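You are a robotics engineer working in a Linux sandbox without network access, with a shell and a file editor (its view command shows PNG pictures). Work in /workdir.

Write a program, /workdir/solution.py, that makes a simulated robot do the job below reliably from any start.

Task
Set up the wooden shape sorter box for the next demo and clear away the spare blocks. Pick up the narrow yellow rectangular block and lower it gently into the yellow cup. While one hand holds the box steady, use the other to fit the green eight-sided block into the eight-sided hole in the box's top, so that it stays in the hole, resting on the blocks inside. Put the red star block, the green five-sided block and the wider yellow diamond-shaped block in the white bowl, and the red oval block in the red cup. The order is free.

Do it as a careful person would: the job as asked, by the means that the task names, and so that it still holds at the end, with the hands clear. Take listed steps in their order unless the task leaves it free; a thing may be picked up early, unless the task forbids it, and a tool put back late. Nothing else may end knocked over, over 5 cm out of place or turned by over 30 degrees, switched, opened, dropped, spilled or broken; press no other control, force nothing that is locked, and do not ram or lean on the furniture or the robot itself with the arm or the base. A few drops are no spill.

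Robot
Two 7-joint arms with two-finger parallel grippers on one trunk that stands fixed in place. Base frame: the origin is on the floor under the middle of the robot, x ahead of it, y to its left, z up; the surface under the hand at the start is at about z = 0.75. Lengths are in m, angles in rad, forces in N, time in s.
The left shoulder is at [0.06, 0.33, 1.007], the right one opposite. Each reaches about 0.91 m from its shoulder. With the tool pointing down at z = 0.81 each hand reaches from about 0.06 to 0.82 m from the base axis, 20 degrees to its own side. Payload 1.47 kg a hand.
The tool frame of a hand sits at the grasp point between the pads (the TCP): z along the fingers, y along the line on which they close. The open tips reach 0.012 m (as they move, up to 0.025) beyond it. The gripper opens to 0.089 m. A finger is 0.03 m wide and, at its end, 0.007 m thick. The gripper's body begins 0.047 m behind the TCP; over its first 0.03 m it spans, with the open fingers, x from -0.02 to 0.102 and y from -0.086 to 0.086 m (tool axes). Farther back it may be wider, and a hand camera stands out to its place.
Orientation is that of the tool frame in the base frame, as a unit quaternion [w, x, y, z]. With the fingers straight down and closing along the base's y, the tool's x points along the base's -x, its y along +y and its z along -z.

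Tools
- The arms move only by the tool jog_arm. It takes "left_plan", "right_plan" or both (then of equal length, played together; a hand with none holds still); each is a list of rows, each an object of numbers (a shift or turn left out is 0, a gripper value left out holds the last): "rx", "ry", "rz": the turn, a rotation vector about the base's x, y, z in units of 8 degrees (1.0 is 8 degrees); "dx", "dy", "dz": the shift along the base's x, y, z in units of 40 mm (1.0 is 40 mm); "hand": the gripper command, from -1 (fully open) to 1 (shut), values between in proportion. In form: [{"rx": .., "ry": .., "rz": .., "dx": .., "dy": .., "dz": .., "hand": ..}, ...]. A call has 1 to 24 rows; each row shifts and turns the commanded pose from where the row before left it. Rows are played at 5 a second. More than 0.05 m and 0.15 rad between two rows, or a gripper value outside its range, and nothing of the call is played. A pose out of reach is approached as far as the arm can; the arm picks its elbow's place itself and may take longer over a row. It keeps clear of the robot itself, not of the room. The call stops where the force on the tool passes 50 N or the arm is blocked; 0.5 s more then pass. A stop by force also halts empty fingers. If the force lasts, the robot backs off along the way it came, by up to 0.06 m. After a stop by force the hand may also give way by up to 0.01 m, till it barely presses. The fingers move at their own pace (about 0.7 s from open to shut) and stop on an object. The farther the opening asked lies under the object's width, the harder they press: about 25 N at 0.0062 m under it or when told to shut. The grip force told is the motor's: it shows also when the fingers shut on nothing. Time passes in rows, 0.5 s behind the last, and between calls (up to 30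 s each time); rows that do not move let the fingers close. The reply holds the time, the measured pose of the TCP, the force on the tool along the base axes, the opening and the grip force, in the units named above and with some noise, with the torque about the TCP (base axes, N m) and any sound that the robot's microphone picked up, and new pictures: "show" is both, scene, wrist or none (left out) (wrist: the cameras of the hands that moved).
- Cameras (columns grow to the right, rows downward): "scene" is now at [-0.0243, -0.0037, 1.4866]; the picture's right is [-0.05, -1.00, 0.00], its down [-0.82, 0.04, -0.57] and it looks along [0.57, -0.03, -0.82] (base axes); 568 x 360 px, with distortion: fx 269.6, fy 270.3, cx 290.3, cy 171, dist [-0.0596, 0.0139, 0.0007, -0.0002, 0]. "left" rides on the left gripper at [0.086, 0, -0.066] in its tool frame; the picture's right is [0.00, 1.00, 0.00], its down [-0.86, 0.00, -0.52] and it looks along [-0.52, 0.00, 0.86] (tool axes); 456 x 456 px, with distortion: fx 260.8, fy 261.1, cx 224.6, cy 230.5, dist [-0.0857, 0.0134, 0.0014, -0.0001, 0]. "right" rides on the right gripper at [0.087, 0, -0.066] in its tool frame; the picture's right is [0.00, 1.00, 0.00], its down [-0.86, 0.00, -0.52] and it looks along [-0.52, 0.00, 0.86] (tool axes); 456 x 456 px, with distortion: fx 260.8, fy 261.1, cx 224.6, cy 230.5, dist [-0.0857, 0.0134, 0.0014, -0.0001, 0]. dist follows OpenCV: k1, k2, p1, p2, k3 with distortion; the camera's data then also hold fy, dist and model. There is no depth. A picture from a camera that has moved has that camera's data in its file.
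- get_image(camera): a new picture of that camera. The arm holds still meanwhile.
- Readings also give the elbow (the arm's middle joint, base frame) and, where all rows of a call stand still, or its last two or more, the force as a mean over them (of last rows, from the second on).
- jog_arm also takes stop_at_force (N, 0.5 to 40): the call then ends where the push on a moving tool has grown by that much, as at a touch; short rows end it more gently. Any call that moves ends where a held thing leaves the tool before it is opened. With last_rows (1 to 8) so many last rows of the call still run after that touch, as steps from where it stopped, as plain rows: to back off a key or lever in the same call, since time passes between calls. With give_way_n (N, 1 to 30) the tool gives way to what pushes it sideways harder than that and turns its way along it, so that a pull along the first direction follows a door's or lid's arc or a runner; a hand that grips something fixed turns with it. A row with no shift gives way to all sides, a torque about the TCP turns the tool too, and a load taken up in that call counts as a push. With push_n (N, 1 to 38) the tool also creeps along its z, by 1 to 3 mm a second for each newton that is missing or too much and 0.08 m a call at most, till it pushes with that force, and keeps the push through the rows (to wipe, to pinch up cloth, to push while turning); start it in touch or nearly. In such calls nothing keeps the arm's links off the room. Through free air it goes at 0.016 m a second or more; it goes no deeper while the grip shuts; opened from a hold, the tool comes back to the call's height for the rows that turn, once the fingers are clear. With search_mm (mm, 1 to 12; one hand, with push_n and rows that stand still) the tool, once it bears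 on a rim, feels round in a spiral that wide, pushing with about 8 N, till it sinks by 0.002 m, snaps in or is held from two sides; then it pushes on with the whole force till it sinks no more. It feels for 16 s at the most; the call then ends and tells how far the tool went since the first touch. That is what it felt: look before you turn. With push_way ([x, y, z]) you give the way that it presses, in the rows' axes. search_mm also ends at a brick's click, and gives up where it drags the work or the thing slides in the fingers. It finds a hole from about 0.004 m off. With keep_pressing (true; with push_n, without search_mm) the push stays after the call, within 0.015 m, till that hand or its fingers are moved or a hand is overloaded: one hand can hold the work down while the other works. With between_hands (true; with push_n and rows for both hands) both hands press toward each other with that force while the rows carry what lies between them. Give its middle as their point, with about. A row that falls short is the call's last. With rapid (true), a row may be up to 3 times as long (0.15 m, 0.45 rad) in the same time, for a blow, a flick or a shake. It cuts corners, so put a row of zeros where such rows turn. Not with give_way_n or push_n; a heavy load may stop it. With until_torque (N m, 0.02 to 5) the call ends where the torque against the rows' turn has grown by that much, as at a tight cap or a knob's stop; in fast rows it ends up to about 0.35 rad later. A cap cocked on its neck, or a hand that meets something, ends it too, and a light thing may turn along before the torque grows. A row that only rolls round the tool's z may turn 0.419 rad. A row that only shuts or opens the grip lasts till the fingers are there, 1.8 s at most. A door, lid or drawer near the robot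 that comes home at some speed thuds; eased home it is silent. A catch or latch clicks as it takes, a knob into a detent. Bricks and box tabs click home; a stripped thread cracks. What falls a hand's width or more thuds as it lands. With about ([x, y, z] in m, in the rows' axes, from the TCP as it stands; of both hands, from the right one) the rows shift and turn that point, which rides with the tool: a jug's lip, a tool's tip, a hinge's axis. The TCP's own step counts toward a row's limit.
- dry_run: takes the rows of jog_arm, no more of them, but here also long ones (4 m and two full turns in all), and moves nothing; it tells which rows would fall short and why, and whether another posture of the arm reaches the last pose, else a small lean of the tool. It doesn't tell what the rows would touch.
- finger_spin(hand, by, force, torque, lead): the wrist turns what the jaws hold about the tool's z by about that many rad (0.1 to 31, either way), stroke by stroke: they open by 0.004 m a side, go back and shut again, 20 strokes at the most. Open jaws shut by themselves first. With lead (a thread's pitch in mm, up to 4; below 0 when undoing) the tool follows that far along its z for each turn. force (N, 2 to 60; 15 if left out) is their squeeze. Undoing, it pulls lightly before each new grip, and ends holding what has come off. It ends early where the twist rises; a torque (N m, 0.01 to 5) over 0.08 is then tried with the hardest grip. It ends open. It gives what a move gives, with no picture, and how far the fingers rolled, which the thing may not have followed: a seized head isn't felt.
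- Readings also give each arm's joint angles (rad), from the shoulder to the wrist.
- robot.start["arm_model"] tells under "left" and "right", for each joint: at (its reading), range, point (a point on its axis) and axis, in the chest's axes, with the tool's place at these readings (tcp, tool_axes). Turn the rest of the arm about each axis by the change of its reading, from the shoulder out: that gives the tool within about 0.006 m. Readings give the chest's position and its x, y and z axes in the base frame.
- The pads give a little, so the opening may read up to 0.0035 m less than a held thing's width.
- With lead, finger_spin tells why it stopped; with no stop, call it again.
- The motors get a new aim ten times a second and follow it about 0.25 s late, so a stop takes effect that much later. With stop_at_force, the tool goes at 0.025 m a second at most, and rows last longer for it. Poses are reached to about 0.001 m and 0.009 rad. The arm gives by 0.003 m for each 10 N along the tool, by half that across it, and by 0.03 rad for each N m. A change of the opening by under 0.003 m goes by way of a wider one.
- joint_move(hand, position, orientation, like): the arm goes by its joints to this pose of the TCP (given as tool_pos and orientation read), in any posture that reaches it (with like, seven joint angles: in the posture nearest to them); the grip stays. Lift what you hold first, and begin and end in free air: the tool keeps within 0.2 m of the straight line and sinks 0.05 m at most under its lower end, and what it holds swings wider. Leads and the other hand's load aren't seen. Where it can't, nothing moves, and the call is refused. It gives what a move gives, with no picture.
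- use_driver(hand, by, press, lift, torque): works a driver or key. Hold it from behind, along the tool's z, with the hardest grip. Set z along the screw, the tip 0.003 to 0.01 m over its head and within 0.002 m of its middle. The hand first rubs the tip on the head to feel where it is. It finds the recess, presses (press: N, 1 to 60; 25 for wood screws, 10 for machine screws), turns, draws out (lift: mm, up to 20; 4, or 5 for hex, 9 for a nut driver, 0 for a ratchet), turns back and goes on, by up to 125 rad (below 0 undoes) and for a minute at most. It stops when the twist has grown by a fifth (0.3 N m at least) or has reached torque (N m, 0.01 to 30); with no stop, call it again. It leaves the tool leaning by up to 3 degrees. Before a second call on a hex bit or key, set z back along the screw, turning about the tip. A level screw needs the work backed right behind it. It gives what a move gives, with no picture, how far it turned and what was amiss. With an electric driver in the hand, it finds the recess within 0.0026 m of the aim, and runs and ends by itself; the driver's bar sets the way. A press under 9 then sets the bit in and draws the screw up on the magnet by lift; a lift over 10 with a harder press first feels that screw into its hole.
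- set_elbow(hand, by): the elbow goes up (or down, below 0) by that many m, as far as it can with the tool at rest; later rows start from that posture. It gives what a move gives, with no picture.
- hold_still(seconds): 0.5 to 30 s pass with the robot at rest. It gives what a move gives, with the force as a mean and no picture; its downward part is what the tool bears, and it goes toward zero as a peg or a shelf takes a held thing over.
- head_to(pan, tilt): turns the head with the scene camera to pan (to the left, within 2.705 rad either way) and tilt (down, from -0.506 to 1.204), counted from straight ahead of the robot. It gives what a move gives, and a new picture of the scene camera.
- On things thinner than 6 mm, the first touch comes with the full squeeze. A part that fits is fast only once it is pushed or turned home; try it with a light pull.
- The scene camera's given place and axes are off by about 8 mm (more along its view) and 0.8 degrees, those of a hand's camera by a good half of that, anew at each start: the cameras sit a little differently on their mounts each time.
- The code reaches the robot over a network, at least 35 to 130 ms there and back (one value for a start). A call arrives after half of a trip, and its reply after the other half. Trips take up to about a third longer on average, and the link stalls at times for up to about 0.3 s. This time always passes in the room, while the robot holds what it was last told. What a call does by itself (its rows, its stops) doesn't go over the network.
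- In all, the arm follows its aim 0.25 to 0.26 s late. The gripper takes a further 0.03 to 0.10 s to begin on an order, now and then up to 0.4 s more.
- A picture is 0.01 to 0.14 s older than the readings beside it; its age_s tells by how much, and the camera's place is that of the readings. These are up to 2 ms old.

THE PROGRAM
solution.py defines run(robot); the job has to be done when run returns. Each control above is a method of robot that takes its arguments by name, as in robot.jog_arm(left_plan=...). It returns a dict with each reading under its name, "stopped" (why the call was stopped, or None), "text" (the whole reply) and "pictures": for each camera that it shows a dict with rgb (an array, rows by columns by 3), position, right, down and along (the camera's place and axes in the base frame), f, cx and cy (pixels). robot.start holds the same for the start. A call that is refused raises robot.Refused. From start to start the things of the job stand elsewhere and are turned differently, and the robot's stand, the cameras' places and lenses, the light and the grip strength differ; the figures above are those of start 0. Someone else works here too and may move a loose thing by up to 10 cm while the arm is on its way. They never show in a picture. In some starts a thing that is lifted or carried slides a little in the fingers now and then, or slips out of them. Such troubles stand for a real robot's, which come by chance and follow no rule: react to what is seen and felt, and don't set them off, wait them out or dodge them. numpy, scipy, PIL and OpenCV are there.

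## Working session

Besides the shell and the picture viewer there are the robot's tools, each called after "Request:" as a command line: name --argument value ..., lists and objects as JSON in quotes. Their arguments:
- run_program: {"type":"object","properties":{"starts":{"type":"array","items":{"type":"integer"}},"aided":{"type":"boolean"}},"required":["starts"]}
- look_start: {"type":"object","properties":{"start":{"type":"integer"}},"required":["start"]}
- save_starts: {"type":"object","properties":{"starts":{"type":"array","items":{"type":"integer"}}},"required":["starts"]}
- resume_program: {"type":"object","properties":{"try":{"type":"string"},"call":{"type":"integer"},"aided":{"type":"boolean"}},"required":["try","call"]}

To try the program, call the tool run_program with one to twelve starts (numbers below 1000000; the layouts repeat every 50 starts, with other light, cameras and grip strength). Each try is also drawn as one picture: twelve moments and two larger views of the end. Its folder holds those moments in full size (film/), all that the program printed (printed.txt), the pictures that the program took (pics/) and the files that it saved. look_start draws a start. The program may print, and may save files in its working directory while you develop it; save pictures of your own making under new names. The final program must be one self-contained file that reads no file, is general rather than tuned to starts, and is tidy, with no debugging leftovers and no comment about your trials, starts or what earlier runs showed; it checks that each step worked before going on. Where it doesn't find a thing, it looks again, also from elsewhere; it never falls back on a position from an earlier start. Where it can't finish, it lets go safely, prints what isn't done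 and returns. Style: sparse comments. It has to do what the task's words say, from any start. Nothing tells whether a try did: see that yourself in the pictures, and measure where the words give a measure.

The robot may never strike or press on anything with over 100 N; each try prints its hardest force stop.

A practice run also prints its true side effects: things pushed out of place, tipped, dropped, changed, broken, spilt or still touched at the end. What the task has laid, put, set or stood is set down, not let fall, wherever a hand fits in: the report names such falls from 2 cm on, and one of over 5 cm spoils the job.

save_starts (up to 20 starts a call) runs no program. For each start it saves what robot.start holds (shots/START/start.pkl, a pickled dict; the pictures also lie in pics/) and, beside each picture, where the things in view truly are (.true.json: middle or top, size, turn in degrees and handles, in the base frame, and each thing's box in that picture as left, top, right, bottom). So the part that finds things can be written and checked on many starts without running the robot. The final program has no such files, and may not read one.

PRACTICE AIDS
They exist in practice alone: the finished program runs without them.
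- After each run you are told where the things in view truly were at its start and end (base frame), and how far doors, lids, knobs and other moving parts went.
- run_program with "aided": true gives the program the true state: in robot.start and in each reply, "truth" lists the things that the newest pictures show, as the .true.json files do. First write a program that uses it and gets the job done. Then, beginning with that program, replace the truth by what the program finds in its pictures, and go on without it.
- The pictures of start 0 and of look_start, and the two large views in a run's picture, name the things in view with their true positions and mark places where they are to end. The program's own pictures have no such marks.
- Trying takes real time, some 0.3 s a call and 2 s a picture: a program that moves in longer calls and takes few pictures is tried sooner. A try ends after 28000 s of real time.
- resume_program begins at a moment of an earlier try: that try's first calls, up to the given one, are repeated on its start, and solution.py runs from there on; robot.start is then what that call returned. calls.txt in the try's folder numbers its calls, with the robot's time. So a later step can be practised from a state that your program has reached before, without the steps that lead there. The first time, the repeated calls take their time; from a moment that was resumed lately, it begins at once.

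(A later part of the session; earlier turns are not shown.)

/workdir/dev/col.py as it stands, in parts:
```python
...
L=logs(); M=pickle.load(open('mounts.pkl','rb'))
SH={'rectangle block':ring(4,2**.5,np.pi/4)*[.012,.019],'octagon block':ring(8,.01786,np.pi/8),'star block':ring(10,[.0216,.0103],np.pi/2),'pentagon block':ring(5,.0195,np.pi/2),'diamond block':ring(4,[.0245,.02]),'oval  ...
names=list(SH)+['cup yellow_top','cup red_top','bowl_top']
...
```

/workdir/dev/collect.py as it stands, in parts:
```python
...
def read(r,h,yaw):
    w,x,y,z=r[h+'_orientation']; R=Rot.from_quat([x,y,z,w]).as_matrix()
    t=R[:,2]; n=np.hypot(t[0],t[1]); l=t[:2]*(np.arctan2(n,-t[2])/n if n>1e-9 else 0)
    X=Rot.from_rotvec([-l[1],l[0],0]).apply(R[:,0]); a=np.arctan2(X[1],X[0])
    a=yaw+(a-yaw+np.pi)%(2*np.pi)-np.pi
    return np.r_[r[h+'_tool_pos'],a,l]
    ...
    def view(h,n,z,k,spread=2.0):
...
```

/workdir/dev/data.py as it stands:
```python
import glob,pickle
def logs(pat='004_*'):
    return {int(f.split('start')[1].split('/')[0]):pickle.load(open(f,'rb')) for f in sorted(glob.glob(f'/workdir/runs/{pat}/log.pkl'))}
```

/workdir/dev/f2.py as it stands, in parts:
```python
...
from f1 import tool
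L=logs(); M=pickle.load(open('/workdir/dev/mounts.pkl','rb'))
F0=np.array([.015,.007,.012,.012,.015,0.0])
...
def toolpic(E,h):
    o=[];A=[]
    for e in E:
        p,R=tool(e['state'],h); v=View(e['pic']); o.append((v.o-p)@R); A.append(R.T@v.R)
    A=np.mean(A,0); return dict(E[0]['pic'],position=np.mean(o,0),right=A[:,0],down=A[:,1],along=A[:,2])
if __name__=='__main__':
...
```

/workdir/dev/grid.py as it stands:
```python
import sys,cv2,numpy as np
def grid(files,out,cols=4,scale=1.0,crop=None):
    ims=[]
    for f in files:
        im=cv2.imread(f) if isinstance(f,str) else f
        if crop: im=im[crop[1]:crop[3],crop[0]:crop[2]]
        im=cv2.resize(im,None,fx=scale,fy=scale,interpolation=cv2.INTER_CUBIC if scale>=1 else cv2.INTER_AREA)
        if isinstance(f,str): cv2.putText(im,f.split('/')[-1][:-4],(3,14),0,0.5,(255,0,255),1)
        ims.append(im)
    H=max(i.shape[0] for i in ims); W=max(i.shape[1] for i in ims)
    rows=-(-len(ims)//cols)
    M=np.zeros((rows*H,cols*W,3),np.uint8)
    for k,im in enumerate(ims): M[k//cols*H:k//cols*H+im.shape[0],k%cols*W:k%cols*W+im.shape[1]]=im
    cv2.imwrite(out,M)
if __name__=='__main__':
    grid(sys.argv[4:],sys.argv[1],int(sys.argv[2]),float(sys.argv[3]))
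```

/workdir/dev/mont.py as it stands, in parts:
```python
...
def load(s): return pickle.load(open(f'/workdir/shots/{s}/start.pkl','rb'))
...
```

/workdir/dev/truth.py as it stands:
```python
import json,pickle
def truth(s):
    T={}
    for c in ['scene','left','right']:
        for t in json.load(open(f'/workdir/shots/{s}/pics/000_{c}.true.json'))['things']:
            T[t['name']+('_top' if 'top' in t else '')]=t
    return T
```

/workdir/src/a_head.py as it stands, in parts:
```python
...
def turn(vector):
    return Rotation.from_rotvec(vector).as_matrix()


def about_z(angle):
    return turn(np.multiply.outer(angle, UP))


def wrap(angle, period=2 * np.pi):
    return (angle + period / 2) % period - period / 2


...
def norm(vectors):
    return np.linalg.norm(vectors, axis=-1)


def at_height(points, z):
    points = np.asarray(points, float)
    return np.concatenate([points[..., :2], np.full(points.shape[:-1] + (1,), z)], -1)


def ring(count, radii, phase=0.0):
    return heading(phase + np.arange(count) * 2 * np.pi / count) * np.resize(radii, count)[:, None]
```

View /workdir/dev/g.png

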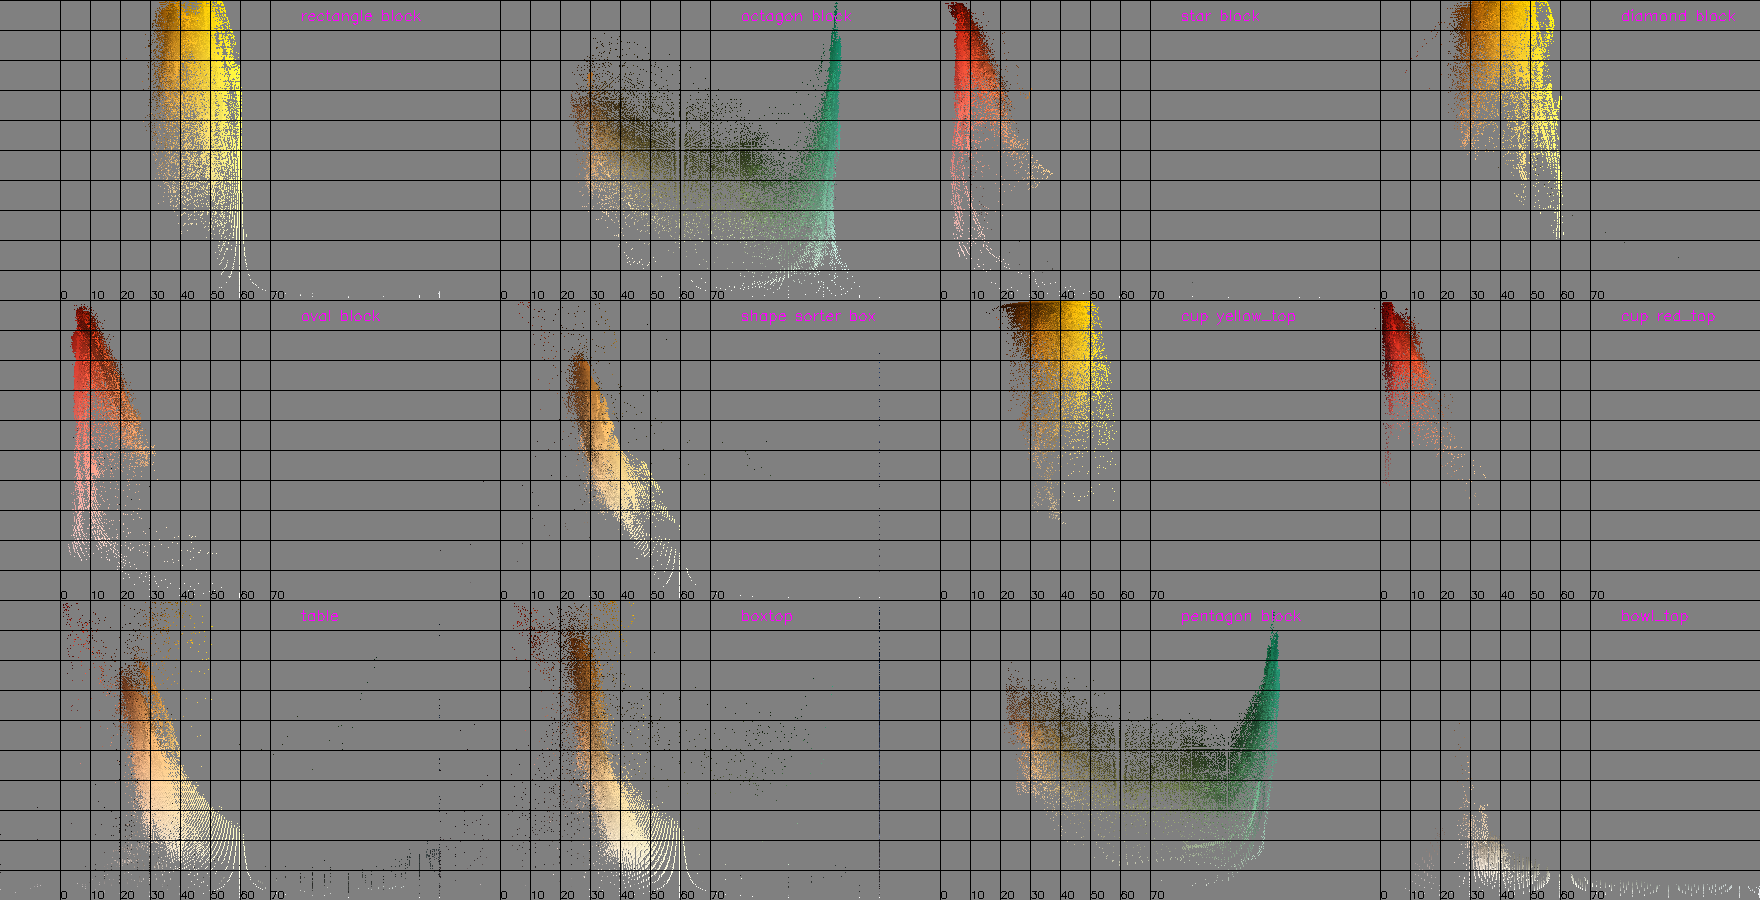

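```bash
cd /workdir; cat > src/b_models.py <<'E'


# ---------------------------------------------------------------- the things

class Shape:
    """A prism or cone about its own z; grips are the directions in which the pads close on it."""

    def __init__(self, colour, outline, period, grips=(), height=0.04, taper=1.0, faces=(0,)):
        self.colour, self.outline, self.period, self.grips = colour, outline, period, np.array(grips, float)
        self.height, self.radius, self.smooth = height, norm(outline).max(), len(outline) > 12
        self.top = at_height(outline, height / 2)
        self.foot = at_height(outline * taper, -height / 2)
        self.corners = np.r_[self.top, self.foot]
        self.next = np.roll(np.arange(len(outline)), -1)
        sides = np.cross(self.top[self.next] - self.top, self.foot - self.top)
        self.sides = -sides / norm(sides)[:, None]
        hull = cv2.convexHull(outline.astype(np.float32))[:, 0]
        self.convex = len(hull) == len(outline)
        self.rests = [np.eye(3)]
        for face in faces:
            down = self.sides[face] if self.convex else self.sides[face] + self.sides[face + 1]
            self.rests.append(turn([0, np.pi / 2, 0]) @ about_z(-np.arctan2(down[1], down[0])))

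    def edges(self, eye, spacing):
        """Points, directions and silhouette flags of the edges that are seen from eye (own frame)."""
        side = ((eye - self.top) * self.sides).sum(1) > 0
        starts, ends, outer = [], [], []
        for loop, faced, sign in ((self.top, eye[2] > self.height / 2, 1), (self.foot, eye[2] < -self.height / 2, -1)):
            for i in np.flatnonzero(side | faced):
                a, b = (loop[i], loop[self.next[i]])[::sign if faced else -sign]
                starts.append(a), ends.append(b), outer.append(side[i] != faced)
        for i in np.flatnonzero(side != np.roll(side, 1)):
            a, b = (self.top[i], self.foot[i])[::1 if side[i] else -1]
            starts.append(a), ends.append(b), outer.append(True)
        points, ways, which = along_lines(np.array(starts), np.array(ends), spacing)
        outer = np.array(outer)[which]
        if not self.convex:
            toward = (eye - points) / norm(eye - points)[:, None]
            seen = ~self.contains(points[:, None] + np.arange(0.003, 0.05, 0.004)[:, None] * toward[:, None]).any(1)
            beside = points + 0.0015 * np.cross(ways, toward)
            outer &= ~self.contains(beside[:, None] - np.arange(0, 0.06, 0.003)[:, None] * toward[:, None]).any(1)
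            points, ways, outer = points[seen], ways[seen], outer[seen]
        return points, ways, outer

    def contains(self, points):
        first = np.arctan2(self.outline[0, 1], self.outline[0, 0])
        sector = ((np.arctan2(points[..., 1], points[..., 0]) - first) / (2 * np.pi) * len(self.outline))
        i = np.floor(sector).astype(int) % len(self.outline)
        return (((points - self.top[i]) * self.sides[i]).sum(-1) < 0) & (np.abs(points[..., 2]) < self.height / 2)


def along_lines(starts, ends, spacing):
    counts = np.maximum(1, np.round(norm(ends - starts) / spacing)).astype(int)
    which = np.repeat(np.arange(len(starts)), counts)
    share = np.concatenate([(np.arange(n) + 0.5) / n for n in counts])
    ways = (ends - starts)[which]
    return starts[which] + share[:, None] * ways, ways / norm(ways)[:, None], which


SQUARE = ring(4, np.sqrt(2), np.pi / 4)
FIFTH = 2 * np.pi / 5
SHAPES = {
    "rectangle": Shape("yellow", SQUARE * [0.012, 0.019], np.pi, [0], faces=(0, 1)),
    "diamond": Shape("yellow", ring(4, [0.0245, 0.02]), np.pi, [0.886, -0.886]),
    "octagon": Shape("green", ring(8, 0.0178, np.pi / 8), np.pi / 4, np.arange(4) * np.pi / 4),
    "pentagon": Shape("green", ring(5, 0.0195, np.pi / 2), FIFTH, np.pi / 2 + np.arange(5) * FIFTH),
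    "star": Shape("red", ring(10, [0.0216, 0.0103], np.pi / 2), FIFTH, np.pi / 2 + np.arange(5) * FIFTH),
    "oval": Shape("red", ring(24, 1, -np.pi / 24) * [0.0155, 0.0225], np.pi, [0]),
    "yellow cup": Shape("yellow", ring(32, 0.035), 0, height=0.059, taper=0.88),
    "red cup": Shape("red", ring(32, 0.04), 0, height=0.062, taper=0.88),
    "bowl": Shape("white", ring(40, 0.069), 0, height=0.056, taper=0.55),
    "box": Shape("wood", SQUARE * [0.071, 0.07], 2 * np.pi, height=0.143),
}
GOALS = {"rectangle": "yellow cup", "oval": "red cup", "star": "bowl", "pentagon": "bowl", "diamond": "bowl",
         "octagon": "box"}
VESSELS = ("yellow cup", "red cup", "bowl")
BOX_TOP = TABLE + SHAPES["box"].height
HOLE = np.array([-0.0279, -0.0315])
HOLES = [ring(8, 0.0194, np.pi / 8) + HOLE, SQUARE * 0.0154 + [-0.029, 0.0291],
         ring(10, [0.0243, 0.0115], 0.481) + [0.0282, 0.0092]]


class Thing:
    """A shape at a pose; score tells how well it matched its picture."""

    def __init__(self, name, centre, axes=np.eye(3), score=0.0, exact=False):
        self.name, self.shape = name, SHAPES[name]
        self.centre, self.axes, self.score, self.exact = np.array(centre, float), axes, score, exact

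    @classmethod
    def resting(cls, name, place, axes=np.eye(3), level=TABLE, **more):
        return cls(name, at_height(place, level - (SHAPES[name].corners @ axes[2]).min()), axes, **more)

    @property
    def corners(self):
        return self.to_base(self.shape.corners)

    @property
    def yaw(self):
        return np.arctan2(self.axes[1, 0], self.axes[0, 0])

    @property
    def upright(self):
        return abs(self.axes[2, 2]) > 0.9

    def to_base(self, points):
        return points @ self.axes.T + self.centre

    def to_own(self, points):
        return (points - self.centre) @ self.axes

    def moved(self, shift, spin=(0, 0, 0)):
        return Thing(self.name, self.centre + shift, turn(spin) @ self.axes, self.score, self.exact)

    def covers(self, place, margin=0.0):
        """Whether a place lies within this thing's footprint."""
        if self.name == "box":
            return np.abs(self.to_own(at_height(place, BOX_TOP))[:2]).max() < 0.07 + margin
        return norm(place[:2] - self.centre[:2]) < self.shape.radius + margin
E
cat > src/c_vision.py <<'E'


# ---------------------------------------------------------------- seeing

CELL = 0.003
GRID = np.stack(np.meshgrid(np.arange(0.15, 1.0, CELL), np.arange(-0.66, 0.6, CELL), indexing="ij"), -1)


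def disc(radius):
    size = 2 * int(round(radius)) + 1
    return cv2.getStructuringElement(cv2.MORPH_ELLIPSE, (size, size))


def sample(image, pixels, order=1):
    return map_coordinates(image, [pixels[..., 1], pixels[..., 0]], order=order, mode="nearest")


def mean_under(image, kernel):
    return cv2.filter2D(image, -1, kernel.astype(np.float32) / kernel.sum(), borderType=cv2.BORDER_CONSTANT)


class Camera:
    """A lens at a pose; mount corrects that pose (shift and turn, in the camera's own axes)."""

    def __init__(self, lens, origin, axes, mount=np.zeros(6)):
        self.lens, self.origin, self.axes = lens, origin + axes @ mount[:3], axes @ turn(mount[3:])
        self.focal, self.middle = np.array([lens["f"], lens["fy"]]), np.array([lens["cx"], lens["cy"]])

    def project(self, points):
        local = (points - self.origin) @ self.axes
        x, y = np.moveaxis(np.clip(local[..., :2] / np.maximum(local[..., 2:], 1e-3), -2, 2), -1, 0)
        k1, k2, p1, p2, k3 = self.lens["dist"]
        r = x * x + y * y
        gain = 1 + r * (k1 + r * (k2 + r * k3))
        bent = [x * gain + 2 * p1 * x * y + p2 * (r + 2 * x * x), y * gain + p1 * (r + 2 * y * y) + 2 * p2 * x * y]
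        return np.stack(bent, -1) * self.focal + self.middle

    def project_edges(self, points, ways):
        """Pixels, and the normals that point out of an outline that runs anticlockwise as seen."""
        pixels = self.project(points)
        along = self.project(points + 1e-3 * ways) - pixels
        return pixels, along[:, ::-1] * [-1, 1] / np.maximum(norm(along), 1e-9)[:, None]

    def on_level(self, pixel, z):
        flat = cv2.undistortPoints(((pixel - self.middle) / self.focal).reshape(1, 1, 2), np.eye(3),
                                   np.asarray(self.lens["dist"], float))
        ray = self.axes @ np.r_[flat[0, 0], 1]
        return self.origin + ray * (z - self.origin[2]) / min(ray[2], -1e-3)

    def scale(self, point):
        """Pixels to the metre at a point."""
        return self.focal[0] / max((point - self.origin) @ self.axes[:, 2], 0.02)


class View(Camera):
    """A picture with its colour masks; blind marks what the robot's own hands hide."""

    def __init__(self, picture, mount=np.zeros(6)):
        axes = np.array([picture["right"], picture["down"], picture["along"]], float).T
        super().__init__(picture, np.array(picture["position"], float), axes, mount)
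        self.rgb = cv2.GaussianBlur(picture["rgb"].astype(np.float32), (0, 0), 0.6)
        self.light = self.rgb[..., :2].mean(2)
        self.blind = np.zeros(self.light.shape, np.uint8)
        hue, sat, val = cv2.split(cv2.cvtColor(self.rgb / 255, cv2.COLOR_RGB2HSV))
        hue = (hue + 20) % 360 - 20
        beyond_wood = sat > np.interp(hue, [26, 29, 35, 41, 50, 58], [1.1, 0.9, 0.74, 0.6, 0.5, 0.38])
        masks = {
            "red": (hue < 16) & (sat > np.interp(val, [0.3, 0.8], [0.55, 0.2])) & (val > 0.15),
            "yellow": (hue < 64) & beyond_wood & (val > 0.2),
            "green": ((hue > np.where(val < 0.6, 55, 72)) & (hue < 176) & (val > 0.1)
                      & (sat > np.interp(val, [0.25, 0.6], [0.4, 0.15]))),
            "white": (sat < 0.17) & (val > 0.45),
            "table": (hue > 12) & (hue < 70) & (sat > 0.15) & (val > 0.35) | (val > 0.9),
        }
        self.masks = {colour: mask.astype(np.float32) for colour, mask in masks.items()}
        gx, gy = (cv2.Sobel(self.rgb, -1, dx, 1 - dx, scale=1 / 8) for dx in (1, 0))
        self.tensor = [(a * b).sum(2) for a, b in ((gx, gx), (gx, gy), (gy, gy))]

    def silhouette(self, points, grow=0):
        mask = np.zeros_like(self.blind)
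        if ((points - self.origin) @ self.axes[:, 2]).max() > 0.02:
            cv2.fillConvexPoly(mask, cv2.convexHull(np.round(self.project(points)).astype(np.int32)), 1)
        return cv2.dilate(mask, disc(grow)) if grow else mask

    def shows(self, pixels):
        inside = ((pixels > 3) & (pixels < np.array(self.blind.shape[::-1]) - 4)).all(-1)
        return inside & (sample(self.blind, pixels, 0) == 0)

    def from_above(self, image, z):
        pixels = self.project(at_height(GRID, z)).astype(np.float32)
        return cv2.remap(image * (self.blind == 0), pixels[..., 0], pixels[..., 1], cv2.INTER_LINEAR)

    def contrast(self, pixels, normals):
        """How clear an edge runs across the normals, from 0 to 1."""
        xx, xy, yy = (sample(part, pixels, 0) for part in self.tensor)
        nx, ny = normals[..., 0], normals[..., 1]
        across = xx * nx * nx + 2 * xy * nx * ny + yy * ny * ny
        strength = np.sqrt(np.maximum(2 * across - (xx + yy), 0))
        return strength / (strength + 8)

    def agreement(self, pixels, normals, outer, colour):
        """How well an outline lies on edges, with its colour inside and not outside; pixels may be a batch."""
        mask, seen = self.masks[colour], self.shows(pixels)
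        inside, outside = (sample(mask, pixels + step * normals, 0) for step in (-2.5, 2.5))
        value = self.contrast(pixels, normals) + 0.25 * np.where(outer, inside - 2 * outside, inside)
        weight = seen * np.where(outer, 1.0, 0.5)
        return (value * weight).sum(-1) / np.maximum(weight.sum(-1), 0.45 * len(outer))


def nearest_edges(image, pixels, normals, reach, rising=False):
    """The clearest edge within reach along each normal: its offset and its strength."""
    offsets = np.arange(-reach - 1, reach + 1.01, 0.5)
    lines = pixels[:, None] + offsets[:, None] * normals[:, None]
    aside = (normals[:, ::-1] * [1, -1])[:, None]
    planes = np.moveaxis(np.atleast_3d(image), -1, 0)
    profile = np.stack([sum(sample(plane, lines + k * aside) for k in (-1, 0, 1)) / 3 for plane in planes], -1)
    step = profile[:, 3:] - profile[:, :-3]
    step = step[..., 0] if rising else norm(step)
    offsets = offsets[:-3] + 0.75
    best = np.clip((step * np.exp(-0.5 * (offsets / reach) ** 2)).argmax(1), 1, len(offsets) - 2)
    a, b, c = (step[np.arange(len(step)), best + k] for k in (-1, 0, 1))
    return offsets[best] + 0.5 * np.clip(0.5 * (a - c) / np.minimum(a - 2 * b + c, -1e-6), -1, 1), b


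def shifts_within(reach, step=1.0):
    line = np.arange(-np.ceil(reach / step), np.ceil(reach / step) + 1) * step
    return np.stack(np.meshgrid(line, line), -1).reshape(-1, 1, 2)


def lock_on(image, shows, model, spread, reaches, rising=False, faint=8):
    """Adjusts the parameters of model(x) -> (pixels, normals) till it lies on the picture's edges.

    Gives the parameters and the share of the model's points that then lie on an edge."""
    x = np.zeros(len(spread))
    for reach in reaches:
        pixels, normals = model(x)
        offsets, strength = nearest_edges(image, pixels, normals, reach, rising)
        weight = shows(pixels) * np.clip(strength / (3 * faint), 0, 1) * (strength > faint)
        slopes = np.stack([((model(x + step)[0] - pixels) * normals).sum(1) * 100
                           for step in np.diag(spread) / 100], 1)
        change, miss = np.zeros(len(x)), offsets
        for _ in range(6):
            weighted = slopes.T * (weight / (1 + (miss / (0.35 * reach)) ** 2))
            change = np.linalg.solve(weighted @ slopes + np.eye(len(x)), weighted @ offsets - x / spread)
            miss = offsets - slopes @ change
        x = x + change * spread
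    return x, np.mean((weight > 0) & (np.abs(miss) < 1))


def outline_of(view, thing):
    points, ways, outer = thing.shape.edges(thing.to_own(view.origin), max(0.002, 4 / view.scale(thing.centre)))
    if thing.name in VESSELS:
        return points[outer], ways[outer], outer[outer]
    return points, ways, outer


def slide(view, thing, reach):
    """The thing, shifted on its level to where its outline agrees best with the picture."""
    points, ways, outer = outline_of(view, thing)
    pixels, normals = view.project_edges(thing.to_base(points), ways @ thing.axes.T)
    shifts = shifts_within(reach, max(1.0, reach / 6))
    scores = view.agreement(pixels + shifts, normals, outer, thing.shape.colour)
    centre = view.on_level(view.project(thing.centre) + shifts[scores.argmax(), 0], thing.centre[2])
    return Thing(thing.name, centre, thing.axes, scores.max())


def refine(view, thing, freedoms):
    """The thing, fitted to the picture's edges; each row of freedoms is a likely shift and turn."""
    def placed(x):
        change = x @ freedoms
        return thing.moved(change[:3], change[3:])

    def model(x):
        moved = placed(x)
        return view.project_edges(moved.to_base(points), ways @ moved.axes.T)

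    for reaches in ((4, 3), (2, 1.5)):
        points, ways, outer = outline_of(view, thing)
        thing = placed(lock_on(view.rgb, view.shows, model, np.ones(len(freedoms)), reaches)[0])
    points, ways, outer = outline_of(view, thing)
    thing.score = view.agreement(*model(np.zeros(len(freedoms))), outer, thing.shape.colour)
    thing.exact = True
    return thing


ON_LEVEL = np.diag([0.004, 0.004, 0, 0, 0, 0.15])[[0, 1, 5]]


def fit_block(view, place, level, names):
    """The block among names that best explains what is seen at a place, standing or else lying."""
    reach = 0.009 * view.scale(place)
    fits = []
    for lying in (False, True):
        for name in names:
            shape = SHAPES[name]
            for rest in shape.rests[1:] if lying else shape.rests[:1]:
                period = np.pi if lying else shape.period
                yaws = np.linspace(0, period, int(np.ceil(period / 0.14)), endpoint=False)
                tries = [slide(view, Thing.resting(name, place, about_z(yaw) @ rest, level), reach) for yaw in yaws]
                for thing in sorted(tries, key=lambda t: -t.score)[:2]:
                    fits.append(refine(view, thing, ON_LEVEL))
                    fits[-1].score -= 0.03 * lying
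    return max(fits, key=lambda t: t.score)


def find_vessel(view, name):
    """The cup or bowl, if the picture shows it."""
    shape = SHAPES[name]
    mask = view.masks[shape.colour]
    core = disc(0.8 * shape.radius / CELL)
    rim = view.from_above(mask, TABLE + shape.height)
    foot = mean_under(view.from_above(mask, TABLE + 0.01), disc(0.8 * norm(shape.foot[0, :2]) / CELL))
    around = disc((shape.radius + 0.016) / CELL)
    cv2.circle(around, (len(around) // 2,) * 2, int((shape.radius + 0.006) / CELL), 0, -1)
    fill = 0.6 * mean_under(rim, core) + 0.4 * foot - 0.5 * mean_under(rim, around)
    fill[np.abs(GRID[..., 1]) > 0.58] = 0
    fits = []
    for _ in range(3):
        cell = np.unravel_index(fill.argmax(), fill.shape)
        if fill[cell] < 0.3:
            break
        fill[norm(GRID - GRID[cell]) < shape.radius] = 0
        thing = Thing.resting(name, GRID[cell])
        fits.append(refine(view, slide(view, thing, 0.012 * view.scale(thing.centre)), ON_LEVEL[:2]))
    return max(fits, key=lambda t: t.score, default=None)


HOLE_EDGES = along_lines(at_height(np.concatenate(HOLES), SHAPES["box"].height / 2),
                         at_height(np.concatenate([np.roll(hole, -1, 0) for hole in HOLES]), SHAPES["box"].height / 2),
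                         0.0035)[:2]


def fit_box(view, box):
    """The box, fitted by the rims of the three holes in its top."""
    def placed(x):
        return box.moved([x[0], x[1], 0], [0, 0, x[2]])

    def model(x):
        moved = placed(x)
        return view.project_edges(moved.to_base(HOLE_EDGES[0]), HOLE_EDGES[1] @ moved.axes.T)

    top = at_height(box.centre, BOX_TOP)
    pixels, normals = model(np.zeros(3))
    shifts = shifts_within(0.008 * view.scale(top))
    rise = sample(view.light, pixels + shifts + 1.5 * normals, 0) - sample(view.light, pixels + shifts - 1.5 * normals, 0)
    shift = shifts[(np.clip(rise, -40, 40) * view.shows(pixels + shifts)).sum(1).argmax(), 0]
    box = box.moved(view.on_level(view.project(top) + shift, BOX_TOP) - top)
    x, share = lock_on(view.light, view.shows, model, np.array([0.004, 0.004, 0.1]), (3, 3, 2, 1.5), True)
    return Thing("box", placed(x).centre, placed(x).axes, share, True)


def find_box(view):
    """The box, if the picture shows the holes in its top."""
    top = view.from_above(view.rgb[..., 1:].mean(2), BOX_TOP)
    plate = cv2.morphologyEx(top, cv2.MORPH_CLOSE, disc(0.024 / CELL))
    dark = np.clip((plate - top) / (0.35 * plate + 1), 0, 1) * (plate > 110)
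    half = int(0.09 / CELL)

    def stencil(polygons, yaw):
        image = np.zeros((2 * half + 1,) * 2, np.uint8)
        for polygon in polygons:
            cells = (polygon @ about_z(yaw)[:2, :2].T / CELL + half)[:, ::-1]
            cv2.fillPoly(image, [np.round(cells * 16).astype(np.int32)], 1, shift=4)
        return image

    tries = []
    for yaw in np.arange(0, 2 * np.pi, np.pi / 24):
        holes = stencil(HOLES, yaw)
        wood = stencil([SQUARE * 0.062], yaw) & (1 - holes)
        score = mean_under(dark, holes) - mean_under(np.maximum(dark, top < 80), wood)
        cell = np.unravel_index(score.argmax(), score.shape)
        tries.append(Thing.resting("box", GRID[cell], about_z(yaw), score=score[cell]))
    fits = [fit_box(view, box) for box in sorted(tries, key=lambda t: -t.score)[:6] if box.score > 0.15]
    return max(fits, key=lambda t: t.score, default=None)


def find_patches(view, colour, hidden):
    """Pixel and area of each patch of a colour outside the hidden mask."""
    mask = (view.masks[colour] * (hidden == 0) * (view.blind == 0)).astype(np.uint8)
    mask = cv2.morphologyEx(cv2.morphologyEx(mask, cv2.MORPH_CLOSE, disc(1)), cv2.MORPH_OPEN, disc(1))
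    patches = []
    for contour in cv2.findContours(mask, cv2.RETR_EXTERNAL, cv2.CHAIN_APPROX_NONE)[0]:
        moments = cv2.moments(cv2.convexHull(contour))
        if moments["m00"] > 12:
            patches.append((np.array([moments["m10"], moments["m01"]]) / moments["m00"], moments["m00"]))
    return patches
E
cat > dev/lib.py <<'E'
import glob,sys,pickle,time
sys.path.insert(0,'/workdir/dev')
for f in sorted(glob.glob('/workdir/src/[a-e]_*.py')): exec(compile(open(f).read(),f,'exec'))
from data import logs
from grid import grid
from truth import truth
TN={'box':'shape sorter box','yellow cup':'cup yellow_top','red cup':'cup red_top','bowl':'bowl_top'}
def true_thing(T,n):
    t=T.get(TN.get(n,n+' block'))
    if t is None: return None
    if 'top' in t: return Thing.resting(n,np.array(t['top']))
    return Thing(n,t['centre'],about_z(np.radians(t['yaw'])))
def draw(v,things,scale=1,im=None):
    if im is None: im=cv2.resize(v.lens['rgb'][...,::-1],None,fx=scale,fy=scale,interpolation=cv2.INTER_CUBIC).copy()
    for t in things:
        if t is None: continue
        if t.name=='box': P=t.to_base(HOLE_EDGES[0]); outer=np.ones(len(P),bool)
        else: P,_,outer=outline_of(v,t); P=t.to_base(P)
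        for p,o in zip((v.project(P)+.5)*scale-.5,outer): cv2.circle(im,tuple((p*8).astype(int)),6,(255,0,255) if o else (255,128,0),-1,cv2.LINE_AA,3)
    return im
def err(a,b):
    e=(a.centre-b.centre)[:2]*1000
    return np.r_[e,np.degrees(wrap(a.yaw-b.yaw,a.shape.period)) if a.shape.period else 0]
E
cat > dev/t1.py <<'E'
from lib import *
L=logs(); M=pickle.load(open('/workdir/dev/mounts.pkl','rb'))
R={}; ims=[]
for s in L:
    T=L[s][-1]['all']
    for e in L[s]:
        n=e['tag'].replace(' block','')
        if n not in GOALS: continue
        v=View(e['pic'],M[s,e['cam']]); t=true_thing(T,n); t0=time.time()
        P=find_patches(v,t.shape.colour,v.blind)
        p=min((v.on_level(p,t.centre[2]+0.005) for p,a in P),key=lambda p:norm(p-t.centre))
        names=[k for k in GOALS if SHAPES[k].colour==t.shape.colour]
        f=[fit_block(v,p,t.centre[2]-0.02,[k]) for k in sorted(names,key=lambda k:k!=n)]
        R.setdefault(n,[]).append(np.r_[norm((p-t.centre)[:2])*1000,err(f[0],t),f[0].score,f[1].score,f[0].upright,time.time()-t0])
        if f[0].score-f[1].score<0.12 or not f[0].upright or len(R[n])==1:
            im=draw(v,[f[0]],2); u=(v.project(t.centre)*2).astype(int).clip(130,780); im=im[u[1]-130:u[1]+130,u[0]-130:u[0]+130].copy()
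            cv2.putText(im,f'{s} {f[0].score:.2f} {f[1].score:.2f}',(2,14),0,.5,(255,0,0)); ims.append(im)
np.set_printoptions(precision=2,suppress=True,linewidth=150)
for n,r in R.items():
    r=np.array(r); print(n,len(r),'max',np.abs(r).max(0),'min score',r[:,4].min().round(2),'min gap',(r[:,4]-r[:,5]).min().round(2),'up',r[:,6].mean())
grid(ims,'/workdir/dev/g.png',7)
E
cd dev; time python3 t1.py
```

```text
octagon 20 max [ 7.61  1.42  2.   18.7   0.99  0.84  1.    0.55] min score 0.79 min gap 0.04 up 1.0
rectangle 10 max [17.52  1.59 11.07  8.42  0.98  0.71  1.    0.94] min score 0.62 min gap 0.04 up 1.0
star 10 max [3.64 3.16 3.22 1.48 0.86 0.76 1.   0.68] min score 0.76 min gap 0.09 up 1.0
pentagon 10 max [6.29 2.76 3.84 8.3  0.97 0.91 1.   0.58] min score 0.76 min gap -0.0 up 1.0
diamond 10 max [2.85 1.35 1.19 2.81 0.96 0.66 1.   0.77] min score 0.83 min gap 0.18 up 1.0
oval 10 max [2.31 0.72 0.49 4.03 0.96 0.49 1.   0.71] min score 0.87 min gap 0.43 up 1.0
real	0m39.014s
user	0m38.534s
sys	0m0.461s
```

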